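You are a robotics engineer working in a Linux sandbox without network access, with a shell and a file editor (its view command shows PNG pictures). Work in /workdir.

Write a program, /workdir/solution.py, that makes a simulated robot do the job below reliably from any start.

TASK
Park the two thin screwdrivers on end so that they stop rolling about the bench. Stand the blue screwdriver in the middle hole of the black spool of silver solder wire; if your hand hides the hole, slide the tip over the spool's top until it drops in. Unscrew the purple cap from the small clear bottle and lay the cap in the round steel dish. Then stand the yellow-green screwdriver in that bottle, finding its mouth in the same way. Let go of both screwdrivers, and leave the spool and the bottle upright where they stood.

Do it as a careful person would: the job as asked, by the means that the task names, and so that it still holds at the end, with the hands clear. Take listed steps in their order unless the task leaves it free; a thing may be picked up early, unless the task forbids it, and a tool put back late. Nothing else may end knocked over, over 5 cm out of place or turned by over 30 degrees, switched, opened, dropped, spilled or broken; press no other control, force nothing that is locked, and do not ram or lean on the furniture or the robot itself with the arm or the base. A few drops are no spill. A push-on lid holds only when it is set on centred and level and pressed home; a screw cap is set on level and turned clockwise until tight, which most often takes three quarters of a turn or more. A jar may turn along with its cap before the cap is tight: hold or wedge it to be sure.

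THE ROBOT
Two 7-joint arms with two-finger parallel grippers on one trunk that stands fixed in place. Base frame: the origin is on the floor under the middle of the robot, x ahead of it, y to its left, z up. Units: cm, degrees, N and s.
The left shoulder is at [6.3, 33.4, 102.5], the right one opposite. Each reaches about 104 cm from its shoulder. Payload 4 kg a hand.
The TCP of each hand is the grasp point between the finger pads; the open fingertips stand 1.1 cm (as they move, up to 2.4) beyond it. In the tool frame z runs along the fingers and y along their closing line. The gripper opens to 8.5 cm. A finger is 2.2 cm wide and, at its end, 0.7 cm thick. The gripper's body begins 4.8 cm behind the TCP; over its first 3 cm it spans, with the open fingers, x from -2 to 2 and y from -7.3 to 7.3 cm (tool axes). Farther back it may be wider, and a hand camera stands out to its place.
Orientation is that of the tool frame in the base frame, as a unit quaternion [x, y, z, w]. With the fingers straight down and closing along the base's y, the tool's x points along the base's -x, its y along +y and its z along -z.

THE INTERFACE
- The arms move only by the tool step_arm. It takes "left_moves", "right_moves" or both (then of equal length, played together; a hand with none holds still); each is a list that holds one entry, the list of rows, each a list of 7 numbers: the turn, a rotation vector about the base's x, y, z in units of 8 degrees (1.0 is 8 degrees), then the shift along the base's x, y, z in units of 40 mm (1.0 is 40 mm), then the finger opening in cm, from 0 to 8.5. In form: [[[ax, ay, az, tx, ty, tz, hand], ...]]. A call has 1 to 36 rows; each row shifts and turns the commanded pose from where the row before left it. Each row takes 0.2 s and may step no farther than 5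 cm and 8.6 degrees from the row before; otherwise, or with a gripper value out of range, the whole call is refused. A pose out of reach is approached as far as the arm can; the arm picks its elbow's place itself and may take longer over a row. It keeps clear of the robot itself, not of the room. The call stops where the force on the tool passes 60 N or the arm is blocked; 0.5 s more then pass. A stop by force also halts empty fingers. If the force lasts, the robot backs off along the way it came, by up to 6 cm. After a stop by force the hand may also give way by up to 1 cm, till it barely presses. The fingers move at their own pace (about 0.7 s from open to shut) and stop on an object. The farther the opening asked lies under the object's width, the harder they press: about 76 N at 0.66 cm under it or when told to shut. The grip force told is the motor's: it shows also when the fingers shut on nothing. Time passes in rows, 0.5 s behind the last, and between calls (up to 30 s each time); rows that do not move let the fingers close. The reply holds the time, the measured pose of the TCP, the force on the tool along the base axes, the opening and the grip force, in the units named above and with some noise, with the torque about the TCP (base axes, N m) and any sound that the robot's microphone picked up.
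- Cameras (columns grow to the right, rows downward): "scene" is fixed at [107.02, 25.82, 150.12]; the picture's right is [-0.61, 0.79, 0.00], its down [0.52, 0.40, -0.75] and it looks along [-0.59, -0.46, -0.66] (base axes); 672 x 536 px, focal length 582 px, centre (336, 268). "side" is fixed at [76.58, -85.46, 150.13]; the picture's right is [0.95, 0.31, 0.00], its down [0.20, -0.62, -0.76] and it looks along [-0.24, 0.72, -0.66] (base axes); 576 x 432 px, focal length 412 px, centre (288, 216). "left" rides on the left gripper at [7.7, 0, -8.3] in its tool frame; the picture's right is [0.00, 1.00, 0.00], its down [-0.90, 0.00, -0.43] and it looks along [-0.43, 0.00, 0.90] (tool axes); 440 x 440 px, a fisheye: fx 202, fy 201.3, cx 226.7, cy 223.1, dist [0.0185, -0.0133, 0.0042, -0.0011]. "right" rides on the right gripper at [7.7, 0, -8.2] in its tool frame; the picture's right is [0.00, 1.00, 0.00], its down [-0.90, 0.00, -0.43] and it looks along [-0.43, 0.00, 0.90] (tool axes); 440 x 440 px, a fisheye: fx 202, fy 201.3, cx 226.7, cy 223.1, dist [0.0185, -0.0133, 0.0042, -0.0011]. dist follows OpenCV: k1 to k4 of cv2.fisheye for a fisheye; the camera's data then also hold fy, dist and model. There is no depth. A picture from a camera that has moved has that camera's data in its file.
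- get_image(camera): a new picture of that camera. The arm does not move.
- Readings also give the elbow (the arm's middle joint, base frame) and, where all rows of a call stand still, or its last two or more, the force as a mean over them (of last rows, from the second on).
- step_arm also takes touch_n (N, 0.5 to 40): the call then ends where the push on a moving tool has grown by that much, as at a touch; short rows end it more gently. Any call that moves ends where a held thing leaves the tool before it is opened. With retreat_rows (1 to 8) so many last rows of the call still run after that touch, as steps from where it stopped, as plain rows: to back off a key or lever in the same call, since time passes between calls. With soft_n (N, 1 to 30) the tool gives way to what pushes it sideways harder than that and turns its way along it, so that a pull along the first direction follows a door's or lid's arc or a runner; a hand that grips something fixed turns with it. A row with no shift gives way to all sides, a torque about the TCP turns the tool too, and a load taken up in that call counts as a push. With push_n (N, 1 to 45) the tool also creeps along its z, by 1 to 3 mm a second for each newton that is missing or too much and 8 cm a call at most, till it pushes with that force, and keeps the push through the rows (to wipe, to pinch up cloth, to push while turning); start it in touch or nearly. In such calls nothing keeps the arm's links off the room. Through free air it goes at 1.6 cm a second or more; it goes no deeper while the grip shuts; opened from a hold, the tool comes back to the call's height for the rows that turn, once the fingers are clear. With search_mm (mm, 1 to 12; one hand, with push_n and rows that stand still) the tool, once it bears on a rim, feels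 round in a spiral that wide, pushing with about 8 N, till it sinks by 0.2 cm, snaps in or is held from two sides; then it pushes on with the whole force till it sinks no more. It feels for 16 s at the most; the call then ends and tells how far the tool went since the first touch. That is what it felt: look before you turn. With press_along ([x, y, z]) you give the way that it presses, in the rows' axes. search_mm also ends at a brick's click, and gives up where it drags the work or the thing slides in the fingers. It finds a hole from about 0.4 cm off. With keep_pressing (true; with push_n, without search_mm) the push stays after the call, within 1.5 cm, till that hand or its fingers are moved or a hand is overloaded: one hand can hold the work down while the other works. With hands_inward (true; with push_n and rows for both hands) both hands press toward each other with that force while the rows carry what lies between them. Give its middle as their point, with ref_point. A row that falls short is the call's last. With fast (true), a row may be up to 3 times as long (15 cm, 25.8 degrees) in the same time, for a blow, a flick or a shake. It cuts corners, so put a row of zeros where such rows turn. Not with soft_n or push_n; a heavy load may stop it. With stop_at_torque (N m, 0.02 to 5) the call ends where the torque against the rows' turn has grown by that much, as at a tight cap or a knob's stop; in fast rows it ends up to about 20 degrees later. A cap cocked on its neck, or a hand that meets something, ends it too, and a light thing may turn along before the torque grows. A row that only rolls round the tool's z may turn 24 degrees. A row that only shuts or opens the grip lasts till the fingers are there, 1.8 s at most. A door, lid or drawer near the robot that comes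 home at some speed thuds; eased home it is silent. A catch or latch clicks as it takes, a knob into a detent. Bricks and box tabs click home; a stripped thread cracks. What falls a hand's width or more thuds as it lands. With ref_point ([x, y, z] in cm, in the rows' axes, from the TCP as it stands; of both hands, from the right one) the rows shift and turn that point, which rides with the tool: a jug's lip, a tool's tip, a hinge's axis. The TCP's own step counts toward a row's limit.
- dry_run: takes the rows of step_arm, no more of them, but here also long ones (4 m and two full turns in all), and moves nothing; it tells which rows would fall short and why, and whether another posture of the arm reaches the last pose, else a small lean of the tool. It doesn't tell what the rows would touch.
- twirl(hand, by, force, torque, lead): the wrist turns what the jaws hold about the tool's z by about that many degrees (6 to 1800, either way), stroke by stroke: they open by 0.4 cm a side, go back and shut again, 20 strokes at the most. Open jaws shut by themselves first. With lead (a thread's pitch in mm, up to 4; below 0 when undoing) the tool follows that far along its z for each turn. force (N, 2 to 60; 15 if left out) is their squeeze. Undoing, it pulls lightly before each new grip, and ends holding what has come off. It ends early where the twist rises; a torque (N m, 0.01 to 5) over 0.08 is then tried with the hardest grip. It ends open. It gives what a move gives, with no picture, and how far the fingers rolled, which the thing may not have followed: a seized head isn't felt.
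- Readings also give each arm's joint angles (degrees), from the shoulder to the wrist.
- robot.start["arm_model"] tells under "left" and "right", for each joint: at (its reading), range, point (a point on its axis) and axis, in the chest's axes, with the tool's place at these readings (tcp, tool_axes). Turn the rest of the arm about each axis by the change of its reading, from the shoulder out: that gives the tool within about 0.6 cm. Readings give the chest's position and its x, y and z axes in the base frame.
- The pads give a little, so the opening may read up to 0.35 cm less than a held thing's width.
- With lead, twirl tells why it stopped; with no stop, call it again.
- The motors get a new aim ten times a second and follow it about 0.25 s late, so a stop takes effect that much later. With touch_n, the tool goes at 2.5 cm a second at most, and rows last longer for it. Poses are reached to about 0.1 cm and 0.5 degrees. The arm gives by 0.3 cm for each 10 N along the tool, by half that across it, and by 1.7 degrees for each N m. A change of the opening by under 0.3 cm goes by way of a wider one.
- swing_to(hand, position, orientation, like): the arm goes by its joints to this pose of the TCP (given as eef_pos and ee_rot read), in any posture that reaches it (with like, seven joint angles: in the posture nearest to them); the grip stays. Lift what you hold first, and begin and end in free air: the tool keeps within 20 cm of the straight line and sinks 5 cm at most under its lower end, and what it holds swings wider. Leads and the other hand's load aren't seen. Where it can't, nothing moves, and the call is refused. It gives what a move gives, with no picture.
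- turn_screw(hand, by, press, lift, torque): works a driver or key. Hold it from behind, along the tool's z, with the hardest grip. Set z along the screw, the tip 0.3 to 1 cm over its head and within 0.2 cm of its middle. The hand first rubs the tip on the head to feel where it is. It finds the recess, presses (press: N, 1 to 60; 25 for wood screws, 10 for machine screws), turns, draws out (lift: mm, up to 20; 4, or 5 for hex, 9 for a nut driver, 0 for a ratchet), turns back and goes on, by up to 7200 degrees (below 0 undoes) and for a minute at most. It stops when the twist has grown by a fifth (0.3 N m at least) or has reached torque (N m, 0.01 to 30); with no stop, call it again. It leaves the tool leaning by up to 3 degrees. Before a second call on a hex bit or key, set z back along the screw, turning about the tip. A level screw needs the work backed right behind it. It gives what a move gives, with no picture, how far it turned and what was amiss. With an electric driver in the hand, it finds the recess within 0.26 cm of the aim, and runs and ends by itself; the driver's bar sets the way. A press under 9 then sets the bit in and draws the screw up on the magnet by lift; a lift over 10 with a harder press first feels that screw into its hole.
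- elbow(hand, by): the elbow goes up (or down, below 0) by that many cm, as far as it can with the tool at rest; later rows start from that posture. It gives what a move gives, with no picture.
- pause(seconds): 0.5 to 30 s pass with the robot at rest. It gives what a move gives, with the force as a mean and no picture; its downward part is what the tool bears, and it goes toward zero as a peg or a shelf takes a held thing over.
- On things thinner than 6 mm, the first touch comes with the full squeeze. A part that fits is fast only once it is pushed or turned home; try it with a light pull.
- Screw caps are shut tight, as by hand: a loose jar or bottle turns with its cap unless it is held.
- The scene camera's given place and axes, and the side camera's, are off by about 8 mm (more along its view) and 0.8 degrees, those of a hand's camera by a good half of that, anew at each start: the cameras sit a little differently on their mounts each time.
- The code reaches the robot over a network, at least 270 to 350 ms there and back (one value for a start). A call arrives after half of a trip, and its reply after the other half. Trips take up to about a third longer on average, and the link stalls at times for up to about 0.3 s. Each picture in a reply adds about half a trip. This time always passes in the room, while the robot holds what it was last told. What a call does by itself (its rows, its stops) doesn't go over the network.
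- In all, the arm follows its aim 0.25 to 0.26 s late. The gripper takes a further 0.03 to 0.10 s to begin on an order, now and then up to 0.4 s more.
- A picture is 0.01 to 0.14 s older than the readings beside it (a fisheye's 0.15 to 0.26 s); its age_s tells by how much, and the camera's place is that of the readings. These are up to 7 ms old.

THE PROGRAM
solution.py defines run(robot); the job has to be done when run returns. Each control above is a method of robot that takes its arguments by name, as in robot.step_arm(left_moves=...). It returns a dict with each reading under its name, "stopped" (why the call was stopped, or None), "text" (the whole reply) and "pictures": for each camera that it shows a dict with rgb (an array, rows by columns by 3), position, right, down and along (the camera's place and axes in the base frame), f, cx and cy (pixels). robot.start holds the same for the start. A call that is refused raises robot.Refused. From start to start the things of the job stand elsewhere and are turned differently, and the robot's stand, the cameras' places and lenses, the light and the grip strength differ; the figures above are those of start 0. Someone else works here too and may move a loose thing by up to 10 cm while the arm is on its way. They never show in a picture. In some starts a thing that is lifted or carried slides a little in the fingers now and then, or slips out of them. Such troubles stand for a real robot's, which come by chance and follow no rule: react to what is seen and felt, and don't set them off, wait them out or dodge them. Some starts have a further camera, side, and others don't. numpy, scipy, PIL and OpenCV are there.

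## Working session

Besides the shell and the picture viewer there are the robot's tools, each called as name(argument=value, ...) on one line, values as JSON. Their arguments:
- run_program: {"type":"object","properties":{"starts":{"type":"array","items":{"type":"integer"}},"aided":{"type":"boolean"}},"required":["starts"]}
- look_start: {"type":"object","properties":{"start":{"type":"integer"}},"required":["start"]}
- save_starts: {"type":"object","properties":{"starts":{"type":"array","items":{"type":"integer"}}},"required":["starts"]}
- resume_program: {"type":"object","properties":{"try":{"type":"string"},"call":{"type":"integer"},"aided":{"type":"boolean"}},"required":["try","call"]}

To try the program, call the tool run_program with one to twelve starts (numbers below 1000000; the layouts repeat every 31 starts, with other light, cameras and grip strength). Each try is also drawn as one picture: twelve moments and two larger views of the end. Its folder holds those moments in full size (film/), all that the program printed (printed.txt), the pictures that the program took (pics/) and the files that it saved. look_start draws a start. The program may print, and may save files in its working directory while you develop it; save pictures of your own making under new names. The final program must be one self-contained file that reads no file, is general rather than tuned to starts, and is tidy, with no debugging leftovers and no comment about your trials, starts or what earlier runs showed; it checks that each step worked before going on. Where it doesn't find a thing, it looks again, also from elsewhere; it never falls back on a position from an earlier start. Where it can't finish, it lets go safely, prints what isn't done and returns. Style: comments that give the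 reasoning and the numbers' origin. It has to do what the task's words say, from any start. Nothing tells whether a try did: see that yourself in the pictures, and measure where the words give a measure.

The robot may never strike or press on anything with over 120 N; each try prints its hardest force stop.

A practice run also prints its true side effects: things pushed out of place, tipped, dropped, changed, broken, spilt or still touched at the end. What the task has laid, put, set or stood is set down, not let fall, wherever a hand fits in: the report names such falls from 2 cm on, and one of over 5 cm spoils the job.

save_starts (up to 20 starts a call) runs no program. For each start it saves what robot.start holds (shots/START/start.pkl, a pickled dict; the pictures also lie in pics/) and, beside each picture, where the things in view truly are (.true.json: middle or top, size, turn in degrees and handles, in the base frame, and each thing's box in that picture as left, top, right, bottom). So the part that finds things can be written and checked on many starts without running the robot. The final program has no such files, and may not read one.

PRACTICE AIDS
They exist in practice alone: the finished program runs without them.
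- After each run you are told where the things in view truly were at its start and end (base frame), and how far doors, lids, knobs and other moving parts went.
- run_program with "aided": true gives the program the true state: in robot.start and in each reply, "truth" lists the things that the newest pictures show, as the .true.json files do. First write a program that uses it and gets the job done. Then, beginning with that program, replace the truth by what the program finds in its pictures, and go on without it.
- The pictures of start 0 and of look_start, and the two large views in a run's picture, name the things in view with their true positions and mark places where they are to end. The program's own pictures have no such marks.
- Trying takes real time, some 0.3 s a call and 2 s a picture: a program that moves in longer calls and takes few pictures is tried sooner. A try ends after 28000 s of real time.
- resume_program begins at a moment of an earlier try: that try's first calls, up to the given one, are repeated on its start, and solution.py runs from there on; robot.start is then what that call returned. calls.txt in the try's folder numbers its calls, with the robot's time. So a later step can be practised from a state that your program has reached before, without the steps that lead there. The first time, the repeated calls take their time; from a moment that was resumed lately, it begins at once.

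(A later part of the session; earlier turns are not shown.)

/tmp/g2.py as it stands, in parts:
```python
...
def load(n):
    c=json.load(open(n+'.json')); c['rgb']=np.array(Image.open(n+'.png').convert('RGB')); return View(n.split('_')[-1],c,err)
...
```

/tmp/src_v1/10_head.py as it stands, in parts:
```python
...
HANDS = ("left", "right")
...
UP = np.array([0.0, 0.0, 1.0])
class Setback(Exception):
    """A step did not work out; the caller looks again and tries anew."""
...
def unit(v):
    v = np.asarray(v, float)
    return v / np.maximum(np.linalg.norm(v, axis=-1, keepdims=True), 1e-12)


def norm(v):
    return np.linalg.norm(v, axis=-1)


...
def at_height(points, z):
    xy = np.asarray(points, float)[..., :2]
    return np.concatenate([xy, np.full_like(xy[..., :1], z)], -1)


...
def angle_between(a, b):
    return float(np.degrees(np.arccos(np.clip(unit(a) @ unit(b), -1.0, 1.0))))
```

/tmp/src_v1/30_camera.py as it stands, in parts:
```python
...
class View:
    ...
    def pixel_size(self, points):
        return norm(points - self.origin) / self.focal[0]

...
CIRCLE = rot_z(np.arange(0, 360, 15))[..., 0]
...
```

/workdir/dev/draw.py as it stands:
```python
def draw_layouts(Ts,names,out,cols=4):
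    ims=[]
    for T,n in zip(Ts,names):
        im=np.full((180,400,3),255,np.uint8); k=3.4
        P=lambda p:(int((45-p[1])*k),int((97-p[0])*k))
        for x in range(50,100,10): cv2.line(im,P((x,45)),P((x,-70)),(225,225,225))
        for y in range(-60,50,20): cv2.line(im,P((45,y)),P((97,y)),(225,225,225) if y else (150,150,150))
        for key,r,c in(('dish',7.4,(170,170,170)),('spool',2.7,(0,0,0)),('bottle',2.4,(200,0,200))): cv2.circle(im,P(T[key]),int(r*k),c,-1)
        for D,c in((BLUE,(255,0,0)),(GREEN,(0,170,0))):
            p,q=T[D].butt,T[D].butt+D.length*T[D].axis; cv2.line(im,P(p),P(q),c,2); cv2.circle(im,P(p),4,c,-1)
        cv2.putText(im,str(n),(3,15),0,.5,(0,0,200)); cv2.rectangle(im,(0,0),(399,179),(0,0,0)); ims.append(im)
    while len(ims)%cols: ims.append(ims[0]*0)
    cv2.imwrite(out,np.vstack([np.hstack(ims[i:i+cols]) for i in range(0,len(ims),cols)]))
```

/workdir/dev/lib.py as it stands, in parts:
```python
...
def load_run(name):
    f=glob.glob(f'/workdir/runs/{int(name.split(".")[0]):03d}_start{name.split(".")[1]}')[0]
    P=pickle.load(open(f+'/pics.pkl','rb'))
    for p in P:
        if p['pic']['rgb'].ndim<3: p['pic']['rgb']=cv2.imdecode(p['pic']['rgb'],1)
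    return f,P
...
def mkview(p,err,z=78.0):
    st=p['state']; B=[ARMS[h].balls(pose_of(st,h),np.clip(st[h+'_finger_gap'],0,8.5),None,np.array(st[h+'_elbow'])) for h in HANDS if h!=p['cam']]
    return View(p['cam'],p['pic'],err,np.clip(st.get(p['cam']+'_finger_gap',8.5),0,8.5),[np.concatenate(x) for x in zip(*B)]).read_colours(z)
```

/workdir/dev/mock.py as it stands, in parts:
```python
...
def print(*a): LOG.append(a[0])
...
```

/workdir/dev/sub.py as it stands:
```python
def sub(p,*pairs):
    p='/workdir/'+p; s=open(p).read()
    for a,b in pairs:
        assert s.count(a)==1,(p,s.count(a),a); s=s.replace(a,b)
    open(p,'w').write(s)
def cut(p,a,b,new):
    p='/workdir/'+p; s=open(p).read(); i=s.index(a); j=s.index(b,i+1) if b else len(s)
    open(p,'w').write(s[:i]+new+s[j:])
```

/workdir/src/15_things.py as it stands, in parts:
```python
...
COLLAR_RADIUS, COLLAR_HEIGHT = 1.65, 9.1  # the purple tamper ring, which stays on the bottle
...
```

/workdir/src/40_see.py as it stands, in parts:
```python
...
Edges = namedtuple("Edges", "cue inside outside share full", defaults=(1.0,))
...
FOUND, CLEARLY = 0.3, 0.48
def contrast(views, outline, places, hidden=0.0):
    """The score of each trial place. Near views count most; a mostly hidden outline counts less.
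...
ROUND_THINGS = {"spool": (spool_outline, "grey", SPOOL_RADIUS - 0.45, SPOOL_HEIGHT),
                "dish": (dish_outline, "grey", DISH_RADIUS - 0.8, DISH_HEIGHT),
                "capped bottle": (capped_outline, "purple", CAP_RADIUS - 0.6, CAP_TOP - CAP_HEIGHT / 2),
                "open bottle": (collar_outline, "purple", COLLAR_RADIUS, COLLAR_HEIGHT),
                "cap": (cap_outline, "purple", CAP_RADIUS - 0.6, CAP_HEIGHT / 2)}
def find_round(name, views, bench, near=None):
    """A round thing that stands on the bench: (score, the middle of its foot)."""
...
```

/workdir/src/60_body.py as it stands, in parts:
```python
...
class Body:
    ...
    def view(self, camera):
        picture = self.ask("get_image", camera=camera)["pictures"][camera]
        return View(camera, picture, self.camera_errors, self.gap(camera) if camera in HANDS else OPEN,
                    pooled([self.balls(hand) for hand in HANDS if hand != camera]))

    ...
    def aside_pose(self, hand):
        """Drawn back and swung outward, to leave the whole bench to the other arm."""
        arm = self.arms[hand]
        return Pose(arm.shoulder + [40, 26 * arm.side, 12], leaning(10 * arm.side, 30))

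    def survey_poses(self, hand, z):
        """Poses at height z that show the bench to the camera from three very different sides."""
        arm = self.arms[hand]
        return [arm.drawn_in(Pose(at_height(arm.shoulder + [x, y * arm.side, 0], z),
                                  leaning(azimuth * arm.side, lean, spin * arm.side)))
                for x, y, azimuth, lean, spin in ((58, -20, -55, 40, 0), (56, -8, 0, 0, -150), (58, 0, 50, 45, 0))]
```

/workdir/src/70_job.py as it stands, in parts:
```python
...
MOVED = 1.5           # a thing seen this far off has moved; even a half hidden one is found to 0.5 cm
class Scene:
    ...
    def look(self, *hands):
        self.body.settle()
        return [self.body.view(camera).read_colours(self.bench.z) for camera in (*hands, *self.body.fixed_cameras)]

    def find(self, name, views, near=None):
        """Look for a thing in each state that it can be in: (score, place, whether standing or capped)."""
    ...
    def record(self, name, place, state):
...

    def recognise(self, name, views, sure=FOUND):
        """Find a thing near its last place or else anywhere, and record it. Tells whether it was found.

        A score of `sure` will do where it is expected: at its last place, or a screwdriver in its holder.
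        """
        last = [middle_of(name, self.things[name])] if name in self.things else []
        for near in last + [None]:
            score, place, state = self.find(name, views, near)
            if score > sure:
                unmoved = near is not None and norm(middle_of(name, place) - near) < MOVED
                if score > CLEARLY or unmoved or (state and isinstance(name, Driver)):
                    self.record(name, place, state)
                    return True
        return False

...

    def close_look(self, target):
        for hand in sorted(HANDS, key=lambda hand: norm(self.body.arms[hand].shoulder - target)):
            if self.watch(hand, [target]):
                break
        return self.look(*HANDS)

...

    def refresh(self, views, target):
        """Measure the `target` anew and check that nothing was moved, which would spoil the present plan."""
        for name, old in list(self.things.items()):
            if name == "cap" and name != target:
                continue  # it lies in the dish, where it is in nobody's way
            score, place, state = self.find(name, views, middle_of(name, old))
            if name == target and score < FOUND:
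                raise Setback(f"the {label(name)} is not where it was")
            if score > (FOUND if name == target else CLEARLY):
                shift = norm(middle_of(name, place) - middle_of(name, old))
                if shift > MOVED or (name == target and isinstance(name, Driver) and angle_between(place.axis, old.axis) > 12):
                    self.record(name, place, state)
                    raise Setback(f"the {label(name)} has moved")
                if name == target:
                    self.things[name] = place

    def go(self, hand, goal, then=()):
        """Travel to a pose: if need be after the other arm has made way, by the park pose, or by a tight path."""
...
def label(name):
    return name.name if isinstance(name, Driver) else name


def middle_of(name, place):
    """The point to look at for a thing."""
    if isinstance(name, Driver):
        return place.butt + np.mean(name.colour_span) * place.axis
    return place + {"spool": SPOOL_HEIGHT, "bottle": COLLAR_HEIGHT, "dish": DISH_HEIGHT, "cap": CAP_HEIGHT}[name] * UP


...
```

```bash
cd /workdir && sed -n 250,600p src/70_job.py
```

```text
        body.follow(hand, pose.shifted(-0.6 * UP), 0.07, touch=2.5)
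        height = body.aim[hand].p[2] - pose.p[2] + 0.1
        if height < 0.4:
            pose = pose.shifted(height * UP)
            body.follow(hand, pose, 0.1)
            body.grip(hand, 2 * driver.radius + 0.6)
            if abs(body.grip(hand, 0) - 2 * driver.radius) < 0.35:
                body.load[hand] = rod_balls(driver, grasp.rod)
                del scene.things[driver]
                return pose
            body.grip(hand, PICK_GAP)
        body.shift(hand, PICK_RISE * UP)
        raise Setback(f"the fingers missed the {driver.name}")

    def touch_down(self, hand, spot):
        """Lower the load, slowly on the last stretch, until it meets the ground at about this pose."""
        body = self.body
        if not body.follow(hand, spot.shifted(0.8 * UP), 0.3, touch=2.5):
            body.follow(hand, spot.shifted(-1.0 * UP), 0.08, touch=2.5)
        body.shift(hand, 0.12 * UP)

    def lay_down(self, hand, spots, opening):
        """Set the load down at the first of these poses that can be reached, or else right below the hand."""
        body = self.body
        for spot in spots:
            if self.scene.go(hand, body.arms[hand].drawn_in(spot.shifted(3.0 * UP)), [spot]):
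                break
        else:
            spot = Pose(at_height(body.pose(hand).p, self.scene.bench.z + 1.5), body.pose(hand).r)
        self.touch_down(hand, spot)
        laid_at = body.pose(hand)
        body.grip(hand, body.gap(hand) + 0.5)
        body.grip(hand, opening)
        body.shift(hand, PICK_RISE * UP)
        return laid_at

    def insert(self, driver, hand, held, favour):
        """Carry a held screwdriver to its holder, lower it until it stands, and let go."""
        body, scene = self.body, self.scene
        if driver.holder == "bottle":
            self.upend(driver, hand, held)
        stance, misses = None, 0
        for _ in range(8):
            if stance is None:
                before, assumed = scene.things[driver.holder], held
                stance = self.take_stance(driver, hand, held, favour)
            held = self.measure(driver, hand, held)
            if held is None:
                raise Setback(f"the {driver.name} and the {driver.holder} can't both be made out")
            foot = scene.things[driver.holder]
            if norm(foot - before) > MOVED or angle_between(held.axis, assumed.axis) > 3.5:
                stance = None
                continue
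            poses = standing_poses(driver, held, foot, stance)
            if tip_height(driver, rod_in_room(poses.down, held), foot) > 1.8:
                raise Setback(f"the {driver.name} is held too low to be set down")
            body.follow(hand, body.arms[hand].drawn_in(poses.hover), 0.5, 2.0)
            try:
                if self.lower(driver, hand, poses, feel_about=misses > 0):
                    # It may have turned in the fingers, or the holder may have been moved: look before letting go.
                    rod = rod_in_room(body.pose(hand), self.measure(driver, hand, held) or held)
                    if passes_hole(driver, rod, scene.things[driver.holder]):
                        self.let_go(driver, hand, held, poses)
                        return
            finally:
                if body.load[hand] is not None:
                    out = meet_height(body.aim[hand].p, poses.hover.p - poses.down.p, poses.hover.p[2])
                    body.shift(hand, out - body.aim[hand].p, 0.7)
            misses += 1
        raise Setback(f"the {driver.name} does not go into the {driver.holder}")

    def upend(self, driver, hand, held):
        """Turn a screwdriver upright close over the bench, if there is room for that."""
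        body, scene = self.body, self.scene
        arm, room, foot, start = body.arms[hand], scene.room(), scene.things[driver.holder], body.aim[hand]
        for stance in plan_standing(arm, room, driver, held, foot, start, None)[:1]:
            hover = standing_poses(driver, held, foot, stance).hover
            for pose in plan_upending(arm, room, scene.bench, driver, held, start, hover)[:20:4]:
                if body.travel(hand, pose, room, scene.bench):
                    return

    def take_stance(self, driver, hand, held, favour):
        """Hold the screwdriver over its hole, with the other hand's camera watching from the side."""
        body, scene = self.body, self.scene
        foot = scene.things[driver.holder]
        stances = plan_standing(body.arms[hand], scene.room(), driver, held, foot, body.aim[hand], favour)
        for stance in stances[:30:2]:
            hover, *onward = standing_poses(driver, held, foot, stance)
            if scene.go(hand, hover, onward):
                hole = middle_of(driver.holder, foot)
                scene.watch(OTHER[hand], [hole, hole + (HOVER + 5.5) * UP], onward, hover.r[:, 1])
                return stance
        raise Setback(f"the {driver.name} can't be turned upright as it is held")

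    def measure(self, driver, hand, held):
        """Find the holder anew, and the screwdriver in the hand: its rod in tool axes, or None.

        The fingers hide the tip from their own camera, so that is left to the other cameras.
        """
        own, *others = self.scene.look(hand, OTHER[hand])
        score, held = find_held(driver, others, self.body.pose(hand), held)
        # The fingers tell that it is there, so a lower score will do.
        if not self.scene.recognise(driver.holder, [own, *others]) or score < 0.7 * FOUND:
            return None
        self.body.load[hand] = rod_balls(driver, held)
        return held

    def lower(self, driver, hand, poses, feel_about):
        """Lower the tip into the hole as far as it goes. Tells whether that was all the way."""
        body, down = self.body, poses.down
        way = unit(down.p - poses.hover.p)
        beyond = min(0.9, finger_room(driver, down, self.scene.things[driver.holder]))

        def sink(goal):
            if not body.follow(hand, goal.shifted(-1.0 * way), 0.25, touch=2.0):
                body.follow(hand, goal.shifted(beyond * way), 0.07, touch=2.0)
            return body.aim[hand].p[2] - down.p[2] < 1.2

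        if sink(down):
            return True
        on_top = abs(poses.hover.p[2] - body.aim[hand].p[2] - HOVER) < 0.9
        offset = self.slide_in(hand, HOLDER_BORE[driver.holder]) if feel_about and on_top else None
        return offset is not None and sink(down.shifted(offset))

    def slide_in(self, hand, bore):
        """Slide the tip over a holder's top in widening rings; returns where it drops in, from where it began."""
        body = self.body
        start = body.aim[hand].shifted(0.15 * UP)  # eased off, so that the light holder isn't dragged along
        for offset in np.vstack([0.9 * bore * CIRCLE[::4], 1.8 * bore * CIRCLE[::2]]):
            body.follow(hand, start.shifted(offset), 0.3)
            if not body.follow(hand, start.shifted(offset - 0.7 * UP), 0.1, touch=1.5):
                return offset
            body.follow(hand, start.shifted(offset), 0.3)
        return None

    def let_go(self, driver, hand, held, poses):
        """Release a screwdriver that stands in its holder, and draw back."""
        body, scene = self.body, self.scene
        body.follow(hand, poses.rest.shifted(body.aim[hand].p - poses.down.p + 0.08 * UP), 0.2, 1.5)
        body.grip(hand, 2 * driver.radius + 0.45)
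        scene.record(driver, rod_in_room(body.pose(hand), held), True)
        body.grip(hand, 2.2)
        body.grip(hand, LET_GO_GAP)
        body.shift(hand, poses.away.p - poses.rest.p, 0.7)
        scene.recognise(driver, scene.look(*HANDS))

    # ---- the cap

    def uncap(self):
        """Hold the bottle, unscrew its cap and lay that in the dish."""
        body, scene = self.body, self.scene
        plan = self.reach_for_bottle()
        holder, turner = plan.holder, plan.turner
        outside = body.aim[holder]
        scene.busy.add(holder)
        try:
            # The bottle is too light to be felt, so the hand closes in by sight.
            for back in (HOLD_BACK / 2, 0):
                body.creep(holder, bottle_grip(scene.things["bottle"], *plan.hold).backed(back))
                scene.refresh(scene.look(holder), "bottle")
            body.grip(holder, 2 * BOTTLE_RADIUS + 0.6)
            if abs(body.grip(holder, 2 * BOTTLE_RADIUS - 1.3) - 2 * BOTTLE_RADIUS) > 0.5:
                raise Setback("the fingers missed the bottle")
            cap = self.unscrew(plan)
        finally:
            scene.busy.clear()
            body.grip(holder, body.gap(holder) + 0.7)
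            body.grip(holder, HOLD_GAP)
            body.follow(holder, outside, 1.0)
        self.lay_in_dish(turner, cap)

    def reach_for_bottle(self):
        """Bring one hand up to the bottle, by a plan that the other hand can follow as well."""
        body, scene = self.body, self.scene
        foot = scene.things["bottle"]
        tried = set()
        for plan in plan_uncapping(body.arms, scene.room("bottle"), foot, scene.things["dish"]):
            if len(tried) < 8 and (plan.holder, plan.hold) not in tried:
                tried.add((plan.holder, plan.hold))
                hold = bottle_grip(foot, *plan.hold)
                body.grip(plan.holder, HOLD_GAP)
                if scene.approach(plan.holder, hold.backed(HOLD_BACK), [hold], "bottle"):
                    return plan
        raise Setback("the two hands can't get at the bottle together")

    def unscrew(self, plan):
        """Turn the cap anticlockwise, stroke by stroke, until it lifts off; returns its middle in tool axes."""
        body, scene, hand = self.body, self.scene, plan.turner
        turns = np.arange(0.0, plan.stroke + 1, 5)

        def grips(middle):
            return cap_grip(middle, plan.first + turns, plan.lean, plan.spin)

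        def cap_middle():
            return scene.things["bottle"] + (CAP_TOP - CAP_HEIGHT / 2) * UP

        body.grip(hand, CAP_GAP)
        stroke = grips(cap_middle())
        above = body.arms[hand].drawn_in(stroke.pick(0).shifted(CAP_RISE * UP))
        if not scene.approach(hand, above, [stroke.pick(k) for k in range(0, len(turns), 2)], "bottle"):
            raise Setback("there is no way to the cap")
        middle = cap_middle()
        body.follow(hand, grips(middle).pick(0).shifted(2.4 * UP), 1.0)
        body.creep(hand, grips(middle).pick(0))
        try:
            for _ in range(int(900 / plan.stroke)):  # such caps take less than two turns
                body.grip(hand, 2 * CAP_RADIUS - 1.1)
                if abs(body.gap(hand) - 2 * CAP_RADIUS) > 0.5:
                    raise Setback("the fingers missed the cap")
                start = body.aim[hand]
                body.follow(hand, grips(middle).shifted(np.outer(THREAD_LEAD * turns / 360, UP)), 1.0, 6.0)
                if self.lifts_off(hand):
                    cap = (middle - start.p) @ start.r
                    body.grip(hand, 0)
                    body.load[hand] = np.array([[*cap, CAP_RADIUS + 0.1]])
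                    scene.capped = False
                    return cap
                middle = middle + THREAD_LEAD * plan.stroke / 360 * UP
                body.grip(hand, CAP_LET_GO)
                body.follow(hand, grips(middle).pick(slice(None, None, -1)))
            raise Setback("the cap does not come off")
        finally:
            if body.load[hand] is None:
                body.grip(hand, CAP_GAP)
            body.shift(hand, 3.0 * UP, 0.5)

    def lifts_off(self, hand):
        """Pull lightly on the cap. While the thread holds, 0.6 cm takes 4 N or more, as both arms give."""
        body = self.body
        start = body.aim[hand]
        for rise in (0.3, 0.6, 0.9, 1.2):
            body.follow(hand, start.shifted(rise * UP), 0.15)
            if body.force(hand)[2] < -3.0:
                body.follow(hand, start, 0.3)
                return False
        return True

    def fetch_cap(self):
        """Pick up a cap that lies outside the dish, and lay it in."""
        body, scene = self.body, self.scene
        planned = scene.things["cap"]
        grasp = plan_cap_pick(body.arms, scene.room("cap"), planned, scene.things["dish"])
        if grasp is None:
            raise Setback("no hand can get at the cap")
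        hand = grasp.hand
        body.grip(hand, CAP_GAP)
        if not scene.approach(hand, body.arms[hand].drawn_in(grasp.pose.shifted(PICK_RISE * UP)), [grasp.pose], "cap"):
            raise Setback("there is no way to the cap")
        pose = grasp.pose.shifted(scene.things["cap"] - planned)
        body.follow(hand, body.arms[hand].drawn_in(pose.shifted(3.8 * UP)), 1.0)
        body.creep(hand, pose)
        if body.grip(hand, 0) < CAP_HEIGHT - 0.5:
            body.grip(hand, CAP_GAP)
            body.shift(hand, PICK_RISE * UP)
            raise Setback("the fingers missed the cap")
        cap = (scene.things.pop("cap") + CAP_HEIGHT / 2 * UP - pose.p) @ pose.r
        body.load[hand] = np.array([[*cap, CAP_RADIUS + 0.1]])
        body.shift(hand, 3.0 * UP, 0.7)
        self.lay_in_dish(hand, cap)

    def lay_in_dish(self, hand, cap):
        """Set a held cap down on the dish's floor; `cap` is its middle in tool axes."""
        body, scene = self.body, self.scene
        other = OTHER[hand]
        body.travel(other, body.park_pose(other), scene.room())
        for _ in range(4):
            dish = scene.things["dish"]
            spots = [spot for _, spot in plan_dish(body.arms[hand], scene.room(), body.aim[hand], cap, dish)[:40:4]]
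            spot = next((spot for spot in spots if scene.go(hand, spot.shifted(OVER_DISH * UP), [spot])), None)
            if not scene.recognise("dish", scene.look(*HANDS)):
                scene.watch(other, [middle_of("dish", dish)])
            elif spot is not None and norm(scene.things["dish"] - dish) < 1.0:
                if self.set_cap_down(hand, cap, spot.shifted(scene.things["dish"] - dish)):
                    return
        raise Setback("there is no way into the dish")

    def set_cap_down(self, hand, cap, spot):
        """Lower the cap till it touches, and let go if that is on the dish's floor. Tells whether it was."""
        body, scene = self.body, self.scene
        try:
            self.touch_down(hand, spot.shifted(DISH_FLOOR * UP))
            scene.recognise("dish", scene.look(*HANDS))
            off = body.aim[hand].point(cap) - scene.things["dish"]
            if norm(off[:2]) > DISH_FLOOR_RADIUS - CAP_RADIUS or off[2] > CAP_HEIGHT / 2 + DISH_FLOOR + 1.5:
                return False
            scene.things["cap"] = at_height(body.aim[hand].point(cap), scene.bench.z)
            body.grip(hand, CAP_LET_GO)
            return True
        finally:
            body.follow(hand, body.arms[hand].drawn_in(spot.shifted(OVER_DISH * UP)), 1.0)

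    # ---- the whole

    def cap_in_dish(self):
        things = self.scene.things
        return "cap" in things and "dish" in things and norm(things["cap"] - things["dish"]) < DISH_FLOOR_RADIUS

    def open_steps(self):
        """What is still to do as things were last seen, in the task's order: (in words, how)."""
        scene = self.scene
        steps = [(BLUE in scene.standing, "stand the blue screwdriver in the spool", lambda: self.stand(BLUE)),
                 (not scene.capped, "unscrew the cap", self.uncap),
                 (self.cap_in_dish(), "lay the cap in the dish", self.fetch_cap),
                 (GREEN in scene.standing, "stand the yellow-green screwdriver in the bottle", lambda: self.stand(GREEN))]
        return [(words, action) for done, words, action in steps if not done]

    def empty_hands(self):
        for hand in HANDS:
            if self.body.load[hand] is not None:
                self.lay_down(hand, [], self.body.gap(hand) + 1.5)

    def work(self):
        """Survey the bench and do the first open step, until none is left. The survey is each step's check."""
        scene = self.scene
        tries = Counter()
        while max(tries.values(), default=0) < 15:
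            left = len(self.open_steps())
            scene.whim = 1.5 * min(max(tries[left] - 1, 0), 3)
            tries[left] += 1
            try:
                if scene.bench is None:
                    scene.get_ready()
                self.empty_hands()
                scene.survey(("spool", "bottle", "dish", "cap", BLUE, GREEN))
                if not self.open_steps():
                    return
                words, action = self.open_steps()[0]
                print(f"Next: {words}.")
                action()
            except Setback as setback:
                print(f"Setback: {setback}.")


def run(robot):
    job = Job(robot)
    job.work()
    if job.scene.bench is not None:
        try:
            job.empty_hands()
            job.scene.park()
        except Setback as setback:
            print(f"The hands may not be clear: {setback}.")
    undone = [words for words, _ in job.open_steps()]
    print("Not done: " + "; ".join(undone) + "." if undone else "Done: both screwdrivers stand and the cap lies in the dish.")
```

```bash
cd /workdir && cat dev/sub.py && cat dev/lib.py && cat dev/trace.py && cat dev/build.sh dev/tr.sh && ls runs | tail -30
```

```text
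def sub(p,*pairs):
    p='/workdir/'+p; s=open(p).read()
    for a,b in pairs:
        assert s.count(a)==1,(p,s.count(a),a); s=s.replace(a,b)
    open(p,'w').write(s)
def cut(p,a,b,new):
    p='/workdir/'+p; s=open(p).read(); i=s.index(a); j=s.index(b,i+1) if b else len(s)
    open(p,'w').write(s[:i]+new+s[j:])
import glob,json,pickle,time
for _f in sorted(glob.glob('/workdir/src/*.py')): exec(compile(open(_f).read(),_f,'exec'))
np.set_printoptions(precision=2,suppress=True,linewidth=170)
def truth_things(th):
    T={}
    for n,D in(('blue screwdriver',BLUE),('green screwdriver',GREEN)):
        ax=level(th[n]['yaw']-90); T[D]=Rod(np.array(th[n]['centre'])-ax*D.length/2,ax)
    for n,k in(('solder spool','spool'),('small clear bottle','bottle'),('steel parts dish','dish')): T[k]=at_height(th[n]['centre'],78)
    return T
def load_start(s):
    d=pickle.load(open(f'/workdir/shots/{s}/start.pkl','rb')); th={}
    for c in d['pictures']:
        for t in json.load(open(f'/workdir/shots/{s}/pics/000_{c}.true.json'))['things']: th[t['name']]=t
    return d,truth_things(th)
import os
def load_run(name):
    f=glob.glob(f'/workdir/runs/{int(name.split(".")[0]):03d}_start{name.split(".")[1]}')[0]
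    P=pickle.load(open(f+'/pics.pkl','rb'))
    for p in P:
        if p['pic']['rgb'].ndim<3: p['pic']['rgb']=cv2.imdecode(p['pic']['rgb'],1)
    return f,P
_M=pickle.load(open('/workdir/shots/0/start.pkl','rb')); ARMS={h:Arm(_M['arm_model'][h],np.array(_M['chest position'])) for h in HANDS}
def pose_of(st,h): return Pose(np.array(st[h+'_eef_pos'],float),Rotation.from_quat(st[h+'_ee_rot']).as_matrix())
def mkview(p,err,z=78.0):
    st=p['state']; B=[ARMS[h].balls(pose_of(st,h),np.clip(st[h+'_finger_gap'],0,8.5),None,np.array(st[h+'_elbow'])) for h in HANDS if h!=p['cam']]
    return View(p['cam'],p['pic'],err,np.clip(st.get(p['cam']+'_finger_gap',8.5),0,8.5),[np.concatenate(x) for x in zip(*B)]).read_colours(z)


# ---- development only
import pickle as _pk, time as _tm, builtins as _bi, traceback as _tb
np.set_printoptions(precision=2,suppress=True,linewidth=170)
class Tracer:
    def __init__(s,robot):
        s.r=robot; s.start=robot.start; s.Refused=robot.Refused; s.n=0; s.truth={}; s.pics=[]; s.last=robot.start; s.f=open('trace.txt','w'); s.tag='start'; s.h_='left'; s.note(robot.start)
        for c,p in robot.start.get('pictures',{}).items(): s.keep(c,p)
    def note(s,r):
        for t in r.get('truth',[]) or []:
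            if t['name'] not in('blue screwdriver','green screwdriver','lid','solder spool','small clear bottle','steel parts dish'): continue
            o=s.truth.get(t['name'])
            if o and 'centre' in t and 'centre' in o and norm(np.array(o['centre'])-t['centre'])>0.25 and (t['foot_top_z'][0]<78.7): s.log('    TRUTH',t['name'],o['centre'],'->',t['centre'],t.get('yaw'),t.get('tilt'))
            s.truth[t['name']]=t
    def keep(s,c,p):
        p=dict(p); p['rgb']=cv2.imencode('.png',p['rgb'])[1]
        s.pics.append(dict(n=s.n,cam=c,pic=p,tag=s.tag,truth=dict(s.truth),state={k:v for k,v in s.last.items() if k not in('pictures','truth')}))
    def log(s,*a): _bi.print(f'[{s.n}]',*a,file=s.f,flush=True)
    def save(s): _pk.dump(s.pics,open('pics.pkl','wb'))
    def __getattr__(s,name):
        def call(**k):
            try: r=getattr(s.r,name)(**k)
            except s.r.Refused as e:
                s.n+=1; s.log(name,'REFUSED',e); raise
            s.n+=1; s.note(r)
            if name=='get_image': s.keep(k['camera'],r['pictures'][k['camera']])
            elif name=='pause' and k['seconds']==0.5: s.last=r
            elif name=='dry_run':
                if 'every row' not in r['text']: s.log('  dry',r['text'][:250])
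            else:
                s.last=r; h=k.get('hand') or ('left' if 'left_moves' in k else 'right' if 'right_moves' in k else s.h_); s.h_=h
                ex=[l for l in r['text'].split('\n') if not l.startswith(('left_','right_','time','chest')) and 'joints allow' not in l]
                F=max(norm(np.array(r[x+'_ft_force'])) for x in HANDS)
                s.log(' ',name[:5],h[0],len(k[h+'_moves'][0]) if h+'_moves' in k else '',k.get('touch_n',''),'t',r['time'],r[h+'_eef_pos'],'F',r.get(h+'_mean force',r[h+'_ft_force']),'g',r[h+'_finger_gap'],'q',[round(x) for x in r[h+'_joint angles']],f'BIGF {F:.0f}' if F>9 else '',' | '.join(ex).replace('; the commanded pose now lies on the row\'s line, as far along as the tool got','')[:230])
            return r
        return call
def _fmt(x):
    if isinstance(x,Driver): return x.colour
    if isinstance(x,Pose): return f'P{x.p}z{x.r[...,2]}'
    if isinstance(x,(tuple,list)): return '('+' '.join(_fmt(y) for y in x[:8])+')'
    if isinstance(x,View): return x.name[:2]
    if isinstance(x,(float,np.floating)): return f'{x:.2f}'
    return str(x) if isinstance(x,(str,int,bool,np.bool_,np.ndarray,type(None))) else '.'
def _wrap(owner,name,tag=False,args=True):
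    f=owner[name] if isinstance(owner,dict) else getattr(owner,name)
    def g(*a,**k):
        if tag: old=TR.tag; TR.tag=name; TR.log('>>',name,_fmt(a[1:]) if args else '')
        t=_tm.process_time()
        try: r=f(*a,**k)
        finally:
            if tag: TR.tag=old
        if name=='look': TR.log('  pics',len(TR.pics)-len(r),_fmt(r),TR.tag)
        elif name=='find': TR.log('   find',_fmt(a[1]),'near' if len(a)>3 and a[3] is not None else 'all',_fmt(r))
        elif name in('take_stance','reach_for_bottle'): TR.log('  ',name,_fmt(r))
        elif not tag: TR.log('  ',name,_fmt(r[:1] if isinstance(r,list) else r),'%.1fs'%(_tm.process_time()-t))
        return r
    owner.__setitem__(name,g) if isinstance(owner,dict) else setattr(owner,name,g)
for _n in ('upend','pick','lay_down','insert','take_stance','lower','slide_in','let_go','measure','set_cap_down','uncap','reach_for_bottle','unscrew','fetch_cap','lay_in_dish'): _wrap(Job,_n,True,False)
for _n in ('get_ready','survey','close_look'): _wrap(Scene,_n,True,False)
for _n in ('look','find','watch','go'): _wrap(Scene,_n)
for _n in ('calibrate','rough_height','find_held','find_standing','plan_lean','plan_relay','plan_direct','plan_cap_pick'): _wrap(globals(),_n)
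def print(*a): TR.log('PRINT',*a); _bi.print(*a) if not str(a[0]).startswith('Next') else None
_run=run; _init=Body.__init__
def _binit(s,r): _init(s,r); globals()['BODY']=s
Body.__init__=_binit
def run(robot):
    global TR; TR=Tracer(robot)
    try: _run(TR)
    except Exception: TR.log('CRASH',_tb.format_exc()); raise
    finally: TR.save(); _pk.dump(BODY.camera_errors,open('err.pkl','wb')); _bi.print('calls',TR.n,'pics',len(TR.pics),'cpu %.0f'%_tm.process_time())
cd /workdir && cat src/*.py dev/trace.py $@ > solution.py && python3 - <<'P'
import ast,builtins,symtable
src=open('solution.py').read(); g={}; exec(compile(src,'s','exec'),g)
def walk(t):
    for s in t.get_symbols():
        if s.is_global() and s.is_referenced() and s.get_name() not in g and not hasattr(builtins,s.get_name()) and s.get_name() not in('TR','BODY'): print('UNDEFINED',s.get_name(),'in',t.get_name())
    for c in t.get_children(): walk(c)
walk(symtable.symtable(src,'s','exec'))
P
# tr.sh run start [before]
grep -v "find \|pics\|elbow" /workdir/runs/$(printf %03d $1)_start$2/trace.txt | sed 's/the force on the tool changed by as much as was asked/TOUCH/; s/ q \[[^]]*\]//; s/step_ //' | grep -B${3:-10} "PRINT Setback" | cut -c1-190
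016_start39
016_start40
016_start41
016_start42
016_start43
016_start44
016_start45
016_start46
016_start47
016_start48
016_start49
016_start50
017_start35
017_start41
017_start43
017_start44
017_start45
017_start48
018_start62
018_start63
018_start64
018_start65
018_start66
018_start67
018_start68
018_start69
018_start70
018_start71
018_start72
018_start73
```

```bash
cd /workdir && cat dev/mock.py && cat dev/mock2.sh
```

```text
# kinematic mock: python3 dev/mock.py first last   (ids <20: known layouts; else random)
import sys
exec(open('/workdir/dev/lib.py').read()); exec(open('/workdir/dev/draw.py').read())
def pts(T,k):
    if isinstance(k,Driver): return T[k].butt+np.linspace(0,k.length,12)[:,None]*T[k].axis,0.5
    return T[k][None],{'spool':2.7,'bottle':2.4,'dish':7.4}[k]
def okay(T,g=1.2):
    for a,b in itertools.combinations(T,2):
        (p,r),(q,s)=pts(T,a),pts(T,b)
        if norm((p[:,None]-q)[...,:2]).min()-r-s<(g if isinstance(a,Driver) or isinstance(b,Driver) else 3.5): return False
    return all(53<pts(T,D)[0][:,0].min() and pts(T,D)[0][:,0].max()<91 for D in(BLUE,GREEN) if D in T)
def layout(i):
    if i<20: return load_start(i)[1]
    g=np.random.default_rng(i)
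    while True:
        U=lambda a,b,c,d,z=78:np.array([g.uniform(a,b),g.uniform(c,d),z])
        T={'spool':U(56,84,-13,30),'bottle':U(55,84,-42,-4),'dish':U(62,84,-58,-34)}
        for D in(BLUE,GREEN):
            ax=level(g.uniform(-180,180)); T[D]=Rod(U(54,85,-30,26,78+D.radius)-ax*D.length/2,ax)
        if norm((T['bottle']-ARMS['left'].shoulder)[:2])>96: continue
        if i>=1000:
            D=(BLUE,GREEN)[i%2]; k=('bottle','spool','dish',(GREEN,BLUE)[i%2])[i//2%4]; ax=T[D].axis; n=np.cross(ax,UP)*g.choice([-1,1]); c,r=pts(T,k)
            T[D]=Rod(at_height(c[g.integers(len(c))],78+D.radius)+n*((5.8 if k=='dish' else r)+.55+g.uniform(0,.5))-ax*g.uniform(0,D.length),ax)
            if okay({a:T[a] for a in T if a!=k}) and okay({a:T[a] for a in T if a!=D}) and (k=='dish' or okay(T,0)): return T
        elif okay(T): return T
class FakeBench:
    z=78.0
    def __init__(s,W): s.W=W; s.edge=min(63,min(pts(W,k)[0][:,0].min()-pts(W,k)[1] for k in W)-3)
    def edge_distance(s,p): return p[...,0]-s.edge
    def bare_spots(s,*a): return lambda p:(p[...,0]>s.edge+5)&(p[...,0]<86)&(norm((p-s.W['dish'])[...,:2])>9)&(p[...,1]<50)
class FakeRobot:
    class Refused(Exception): pass
    def __init__(s,W):
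        s.W=W; s.held={h:None for h in HANDS}; s.g={h:8.5 for h in HANDS}; s.capped=True; s.turn=0; s.standing=set(); s.calls=0; s.worst=(9,''); s.apart=9; s.high=Counter()
        s.P={h:Pose(ARMS[h].shoulder+[53,-3*ARMS[h].side,4],leaning(-10*ARMS[h].side,30)) for h in HANDS}
        s.start={**_M,**s.reply()}
    def reply(s,stopped=None,**k):
        s.calls+=1; r=dict(stopped=stopped,text='',**k)
        for h in HANDS:
            P=s.P[h]; r.update({h+'_eef_pos':P.p,h+'_ee_rot':Rotation.from_matrix(P.r).as_quat(),h+'_finger_gap':s.g[h],h+'_elbow':ARMS[h].elbow(P),h+'_joint angles':ARMS[h].joints(P),h+'_mean force':[0,0,-9 if s.turn<280 else 0]})
        return r
    def pause(s,seconds): return s.reply()
    def swing_to(s,hand,position,orientation,like):
        s.P[hand]=Pose(np.array(position),Rotation.from_quat(orientation).as_matrix()); LOG.append('swing'); return s.reply()
    def poses(s,k):
        h='left' if 'left_moves' in k else 'right'; P=s.P[h]; out=[]
        for row in k[h+'_moves'][0]: P=Pose(P.p+4*np.array(row[3:6]),turned(8*np.array(row[:3]))@P.r); out.append(P)
        return h,joined(out),row[6]
    def dry_run(s,**k):
        h,P,g=s.poses(k); return dict(text='short' if ARMS[h].slack(P).min()<-.45 else '')
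    def step_arm(s,touch_n=None,**k):
        h,path,g=s.poses(k); W=s.W; P=s.P[h]; H=s.held[h]
        if H and g>s.g[h]:
            if isinstance(H[0],Driver):
                rod=rod_in_room(P,H[1]); W[H[0]]=rod
                if rod.axis[2]<-.8:
                    s.standing.add(H[0])
                    if H[0] is BLUE: t=heading(-rod.axis); ax=-tipped(t,23)@UP; W[BLUE]=Rod(W['spool']-.8*level(t)-11.1*ax,ax)
            elif H[0]=='cap' and s.turn>=280: W['cap']=at_height(P.point(H[1]),78)
            H=s.held[h]=None
        if not H:
            s.g[h]=g; c=P.point([0,0,1.5])
            for D in(BLUE,GREEN):
                if D in W and g<.3 and norm(pts(W,D)[0]-c).min()<1.8: rod=W.pop(D); H=(D,Rod((rod.butt-P.p)@P.r,rod.axis@P.r)); s.g[h]=2*D.radius
            if s.capped and g<3.5 and norm(W['bottle']+10.5*UP-c)<2: H=('cap',(W['bottle']+10.55*UP-P.p)@P.r); s.g[h]=3.5
            elif g<4.7 and norm(W['bottle']+5.5*UP-c)<3: H=('bottle',); s.g[h]=4.7
            s.held[h]=H
        n=len(path.p); stop=None; ex={}
        bad=np.flatnonzero(ARMS[h].slack(path)<-.45)
        if len(bad): n=bad[0]; ex={'out of reach':1}
        if touch_n:
            low=path.points(list(itertools.product((-1.1,1.1),(-s.g[h]/2-.7,s.g[h]/2+.7),[fingertip_reach(s.g[h])])))[...,2].min(-1)-78
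            if H and isinstance(H[0],Driver):
                e=path.points(H[1].butt+np.array([[0],[H[0].length]])*H[1].axis)[...,2]-78
                low=np.minimum(low,e.min(-1)-(HOLDER_FLOOR[H[0].holder] if abs(e[0,0]-e[0,1])>5 else H[0].radius))
            if H and H[0]=='cap': low=path.points([H[1]])[:,0,2]-79.3
            t=np.flatnonzero(low[:n]<0)
            if len(t): n=t[0]+1; stop='touch'; ex={}
        if n:
            run=path.pick(slice(0,n)); s.P[h]=path.pick(n-1)
            if H and isinstance(H[0],Driver): s.high[H[0].colour]=max(s.high[H[0].colour],round(float(((run.points([H[1].butt+5*H[1].axis])[:,0,2]-78)*(abs((run.r@H[1].axis)[:,2])<.9)).max())))
            if H and H[0]=='cap' and s.capped: s.turn+=turn_between(P.r,s.P[h].r)[2]; s.capped=s.turn<280
            B=ARMS[h].balls(run,s.g[h]); o=OTHER[h]
            for name in W:
                c=(Room(78,{name:W[name]}).distance(B[0])-B[1])[:,4:].min(); s.worst=min(s.worst,(round(float(c),1),label(name)))
            s.apart=min(s.apart,ball_gap(B,ARMS[o].balls(s.P[o],s.g[o])).min())
        return s.reply(stop,**ex)
def _ready(s): s.bench=FakeBench(R.W)
def _find(s,name,views,near=None):
    if name not in R.W: return 0,None,False
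    return 1,R.W[name],R.capped if name=='bottle' else name in R.standing
Scene.get_ready=_ready; Scene.find=_find; Scene.look=lambda s,*h:[0,0]
find_held=lambda d,v,p,held:(1,held)
_p=print
def print(*a): LOG.append(a[0])
def one(i):
    global R,LOG,CHANCE; LOG=[]; CHANCE=np.random.default_rng(0); R=FakeRobot(layout(i)); t=time.process_time(); run(R)
    ok=LOG[-1].startswith('Done'); C=Counter(l[9:] if l[0]=='S' else l for l in LOG[:-1] if not l.startswith('Next'))
    _p(i,'ok  ' if ok else 'FAIL','steps',sum(l.startswith('Next') for l in LOG),'calls',R.calls,'cpu %.0f'%(time.process_time()-t),R.worst,'%.1f'%R.apart,list(R.high.values()),dict(C) or '',flush=True); return ok
if __name__=='__main__':
    ids=range(int(sys.argv[1]),int(sys.argv[2])) if len(sys.argv)==3 else [int(x) for x in sys.argv[1].split(',')]
    _p('failed',[i for i in ids if not one(i)])
cd /workdir; export OMP_NUM_THREADS=1 OPENBLAS_NUM_THREADS=1; m=$(( ($1+$2)/2 ))
python3 dev/mock.py $1 $m > /tmp/a.txt 2>&1 &  python3 dev/mock.py $m $2 > /tmp/b.txt 2>&1; wait; cat /tmp/a.txt /tmp/b.txt | grep -v "ok .* $"
```

```bash
cd /workdir && mkdir -p backup && cat src/*.py > backup/v018.py && python3 - <<'P'
exec(open('/workdir/dev/sub.py').read())
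cut('src/70_job.py','    def recognise(','    def close_look(','''    def recognise(self, name, views, sure=FOUND, anywhere=False):
        """Find a thing near its last place, or `anywhere`, and record it. Tells whether it was found.

        A score of `sure` will do where it is expected: at its last place, or a screwdriver in its holder.
        """
        last = middle_of(name, self.things[name]) if name in self.things else None
        score, place, state = self.find(name, views, None if anywhere else last)
        if score < sure:
            return False
        unmoved = last is not None and norm(middle_of(name, place) - last) < MOVED
        if unmoved or (state and isinstance(name, Driver)) or self.is_credible(name, score, place, views):
            self.record(name, place, state)
            return True
        return False

    def is_credible(self, name, score, place, views):
        """Whether to believe in a thing at an unexpected place.

        To one camera, any purple ring in the clutter passes for the open bottle; two have to agree on that.
        """
        if score < CLEARLY or name != "bottle" or self.capped:
            return score >= CLEARLY
        return sum(contrast([view], collar_outline, place[None])[0] > FOUND / 2 for view in views) >= 2

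    def locate(self, name, views):
        """Find a thing in these views, or failing that from close by, or from all round the bench."""
        def shows_in(views, sure):
            return any(self.recognise(name, views, sure, anywhere) for anywhere in (False, True))

        if shows_in(views, CLEARLY):
            return
        for place in (self.things.get(name), self.find(name, views)[1]):
            if place is not None and shows_in(self.close_look(middle_of(name, place)), FOUND):
                return
        for hand in HANDS:
            for pose in self.body.survey_poses(hand, self.bench.z + 22) + [self.body.aside_pose(hand)]:
                if self.go(hand, pose) and shows_in(self.look(hand), CLEARLY):
                    return
        self.standing.discard(name)
        raise Setback(f"the {label(name)} is nowhere to be seen")

''')
cut('src/70_job.py','    def refresh(','    def go(','''    def refresh(self, views, target):
        """Measure the `target` anew and check that nothing was moved, which would spoil the present plan."""
        for name, old in list(self.things.items()):
            if name == "cap" and name != target:
                continue  # it lies in the dish, where it is in nobody's way
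            score, place, state = self.find(name, views, middle_of(name, old))
            if name == target and score < FOUND:
                raise Setback(f"the {label(name)} is not where it was")
            if name == target or self.is_credible(name, score, place, views):
                swivelled = name == target and isinstance(name, Driver) and angle_between(place.axis, old.axis) > 12
                if swivelled or norm(middle_of(name, place) - middle_of(name, old)) > MOVED:
                    self.record(name, place, state)
                    raise Setback(f"the {label(name)} has moved")
                if name == target:
                    self.things[name] = place

''')
P
cat > dev/exp5.py <<'P'
exec(open('/workdir/dev/lib.py').read())
import sys
for name in sys.argv[1:]:
    f,P=load_run(name); err=pickle.load(open(f+'/err.pkl','rb'))
    # groups of consecutive pictures
    G=[]; 
    for i,p in enumerate(P):
        if G and p['n']==P[i-1]['n']+1: G[-1].append(p)
        else: G.append([p])
    out=[]
    for g in G:
        T=g[-1]['truth']
        if 'lid' not in T or T['lid']['centre'][2]>81 or g[0]['tag'] not in('survey','measure'): continue
        foot=at_height(T['small clear bottle']['centre'],78)
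        V=[mkview(p,err) for p in g]
        out.append(g[0]['tag'][0]+':'+','.join('%d'%(100*contrast([v],collar_outline,foot[None])[0]) for v in V))
    print(name,' '.join(out[:8]),flush=True)
P
python3 dev/exp5.py 18.{62..73} 16.{39..50}
```

```text
18.62 s:2,57,69,70 s:2,56,68,70 m:14,51,73,71 m:-6,48,63,42 s:0,50,63,61
18.63 s:19,65,64,62 m:0,30,64,61 m:6,30,50,55 s:19,52,53,55
18.64 s:20,56,37,39 m:0,75,37,38 m:0,65,44,37 s:20,47,39,36
18.65 s:17,48,63,49 m:27,42,61,45 m:-2,29,47,31 s:20,39,58,43
18.66 s:19,60,65,69 m:0,87,68,67 m:0,82,55,51 s:21,55,60,66
18.67 s:20,48,57,27 s:19,48,57,26 s:19,48,56,26 m:68,57,55,27 m:0,48,46,22 s:18,44,49,26
18.68 s:25,70,55,44 m:0,73,53,0 m:5,58,43,0 s:22,56,46,40
18.69 s:45,65,61,54 s:44,64,60,52 s:44,64,61,53 m:78,87,61,0 m:3,82,44,0 m:89,87,58,53 m:0,0,61,0 s:45,68,61,53
18.70 s:2,65,57,71 m:65,72,57,3 m:0,64,44,7 s:5,60,50,65
18.71 s:0,58,35,29 s:0,59,34,27 m:91,65,35,28 m:11,54,28,22 s:0,51,32,26
18.72 s:18,64,43,45 s:20,63,43,45 m:63,38,40,35 m:63,39,40,42 m:-1,13,36,18 s:17,57,39,40
18.73 s:0,73,39,46 s:0,73,39,48 s:0,75,40,46 m:3,26,38,48 m:-3,22,30,35 s:0,73,37,37
16.39 s:17,69,61,40 m:77,82,53,0 m:0,69,33,0 s:16,64,50,37
16.40 s:0,63,67,37 s:0,61,65,37 m:84,60,61,38 m:87,59,63,36 m:5,47,43,34 s:0,60,56,34
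16.41 s:26,66,49,31 s:24,65,49,31 s:25,62,49,29 m:0,54,0,0 m:-2,35,0,0 s:25,54,41,29
16.42 s:0,82,54,64 s:0,83,54,62 m:57,30,54,63 m:-4,25,38,54 s:0,81,44,58
16.43 s:0,68,43,32 m:15,71,41,34 m:-1,67,31,26 s:0,61,36,30
16.44 s:25,58,67,68 m:9,25,68,68 m:16,29,69,68 m:5,29,56,58 s:23,51,57,61
16.45 s:1,68,40,35 s:1,68,40,34 s:1,67,39,34 s:1,68,40,34 m:11,73,40,9 m:5,61,33,8 s:2,58,35,28
16.46 s:18,76,64,65 s:19,76,66,64 m:45,40,65,63 m:-2,34,63,52 s:13,77,63,55
16.47 s:23,66,77,58 s:22,69,77,57 s:20,68,77,57 s:22,69,77,58 s:23,70,77,58 m:6,79,76,56 m:9,73,62,0 s:24,67,67,50
16.48 s:37,53,49,37 m:0,42,51,35 m:5,40,39,28 s:34,49,47,33
16.49 s:28,60,68,49 m:0,43,69,49 m:4,40,57,37 s:24,50,59,41
16.50 s:20,49,35,33 s:22,49,35,33 m:69,45,31,35 m:-3,27,25,25 s:22,35,33,32
```

```bash
cd /workdir && cat >> dev/lib.py <<'P'
def looks(P):
    G=[]
    for i,p in enumerate(P):
        p['i']=i
        if G and p['n']==P[i-1]['n']+1: G[-1].append(p)
        else: G.append([p])
    return G
class FlatBench:
    z=78.0
    def holds(s,p): return np.ones(p.shape[:-1],bool)
P
cat > dev/exp6.py <<'P'
exec(open('/workdir/dev/lib.py').read())
import sys
old=collar_outline
def mk(r0,k,full,w):
    def f(feet,view):
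        ring=(feet+COLLAR_HEIGHT*UP)[:,None]+COLLAR_RADIUS*CIRCLE
        across=unit(np.cross(np.cross(UP,CIRCLE),ring-view.origin))
        across*=np.sign((across*CIRCLE).sum(-1,keepdims=True))
        reach=(r0+k*view.pixel_size(ring)[...,None])*across
        return [Edges('purple',ring,ring+side*reach,sh,full) for side,sh in((-1,1-w),(1,w))]
    return f
VAR={'old':old,'a':mk(.2,2,.7,.5),'b':mk(.3,1.5,.7,.5),'c':mk(.4,1.5,.7,.5),'d':mk(.3,2,.7,.6)}
R={}
for name in sys.argv[1:]:
    f,P=load_run(name); err=pickle.load(open(f+'/err.pkl','rb'))
    for g in looks(P):
        T=g[-1]['truth']
        if 'lid' not in T or T['lid']['centre'][2]>81 or g[0]['tag'] not in('survey','measure'): continue
        foot=at_height(T['small clear bottle']['centre'],78)
        V=[mkview(p,err) for p in g]
        for k,fn in VAR.items():
            ROUND_THINGS['open bottle']=(fn,)+ROUND_THINGS['open bottle'][1:]
            for n in(4,3):
                s,p=find_round('open bottle',V[:n],FlatBench(),foot)
                R.setdefault((g[0]['tag'],n,k),[]).append((s,9 if p is None else norm(p-foot),name,g[0]['i']))
for k in sorted(R):
    a=np.array([r[:2] for r in R[k]]); print(k,len(a),'score',np.percentile(a[:,0],[0,5,25,50]),'err',np.percentile(a[:,1],[50,90,97,100]),R[k][a[:,0].argmin()][2:],R[k][a[:,1].argmax()][2:])
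P
time python3 dev/exp6.py 18.{62..73} 16.{39..50}
```

```text
('measure', 3, 'a') 65 score [0.14 0.22 0.45 0.67] err [0.12 0.35 0.65 0.77] ('16.50', 120) ('16.50', 120)
('measure', 3, 'b') 65 score [0.14 0.24 0.45 0.67] err [0.12 0.28 0.58 0.8 ] ('16.50', 120) ('16.50', 120)
('measure', 3, 'c') 65 score [0.14 0.24 0.45 0.7 ] err [0.1  0.29 0.58 0.8 ] ('16.50', 120) ('16.50', 120)
('measure', 3, 'd') 65 score [0.15 0.25 0.47 0.7 ] err [0.11 0.29 0.6  0.75] ('16.50', 120) ('16.50', 120)
('measure', 3, 'old') 65 score [0.12 0.22 0.33 0.58] err [0.12 0.39 0.63 0.71] ('16.50', 120) ('16.50', 120)
('measure', 4, 'a') 65 score [0.14 0.23 0.45 0.68] err [0.11 0.26 0.55 0.59] ('16.50', 120) ('16.42', 100)
('measure', 4, 'b') 65 score [0.13 0.25 0.45 0.68] err [0.12 0.28 0.58 0.71] ('16.50', 120) ('16.50', 120)
('measure', 4, 'c') 65 score [0.13 0.26 0.46 0.73] err [0.1  0.29 0.58 0.66] ('16.50', 120) ('16.50', 120)
('measure', 4, 'd') 65 score [0.14 0.26 0.47 0.72] err [0.12 0.29 0.58 0.67] ('16.50', 120) ('16.50', 120)
('measure', 4, 'old') 65 score [0.11 0.22 0.35 0.58] err [0.12 0.38 0.62 0.7 ] ('16.50', 120) ('16.50', 120)
('survey', 3, 'a') 74 score [0.38 0.5  0.58 0.65] err [0.08 0.14 0.15 0.16] ('16.50', 128) ('16.49', 108)
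('survey', 3, 'b') 74 score [0.38 0.5  0.59 0.66] err [0.08 0.14 0.15 0.15] ('16.50', 128) ('16.49', 108)
('survey', 3, 'c') 74 score [0.4  0.54 0.63 0.7 ] err [0.08 0.14 0.15 0.15] ('16.50', 128) ('16.43', 164)
('survey', 3, 'd') 74 score [0.41 0.54 0.63 0.71] err [0.08 0.14 0.14 0.15] ('16.50', 128) ('16.49', 108)
('survey', 3, 'old') 74 score [0.33 0.43 0.51 0.59] err [0.09 0.14 0.15 0.15] ('16.50', 128) ('16.49', 108)
('survey', 4, 'a') 74 score [0.4  0.49 0.56 0.63] err [0.09 0.14 0.15 0.17] ('16.50', 128) ('16.49', 108)
('survey', 4, 'b') 74 score [0.39 0.49 0.56 0.64] err [0.09 0.14 0.14 0.16] ('16.50', 128) ('16.49', 108)
('survey', 4, 'c') 74 score [0.41 0.52 0.6  0.67] err [0.09 0.14 0.14 0.15] ('16.50', 128) ('18.65', 80)
('survey', 4, 'd') 74 score [0.42 0.53 0.61 0.67] err [0.09 0.14 0.14 0.15] ('16.50', 128) ('18.65', 80)
('survey', 4, 'old') 74 score [0.33 0.42 0.49 0.56] err [0.09 0.13 0.15 0.16] ('16.50', 128) ('16.49', 108)
real	1m14.960s
user	1m12.587s
sys	0m0.397s
```

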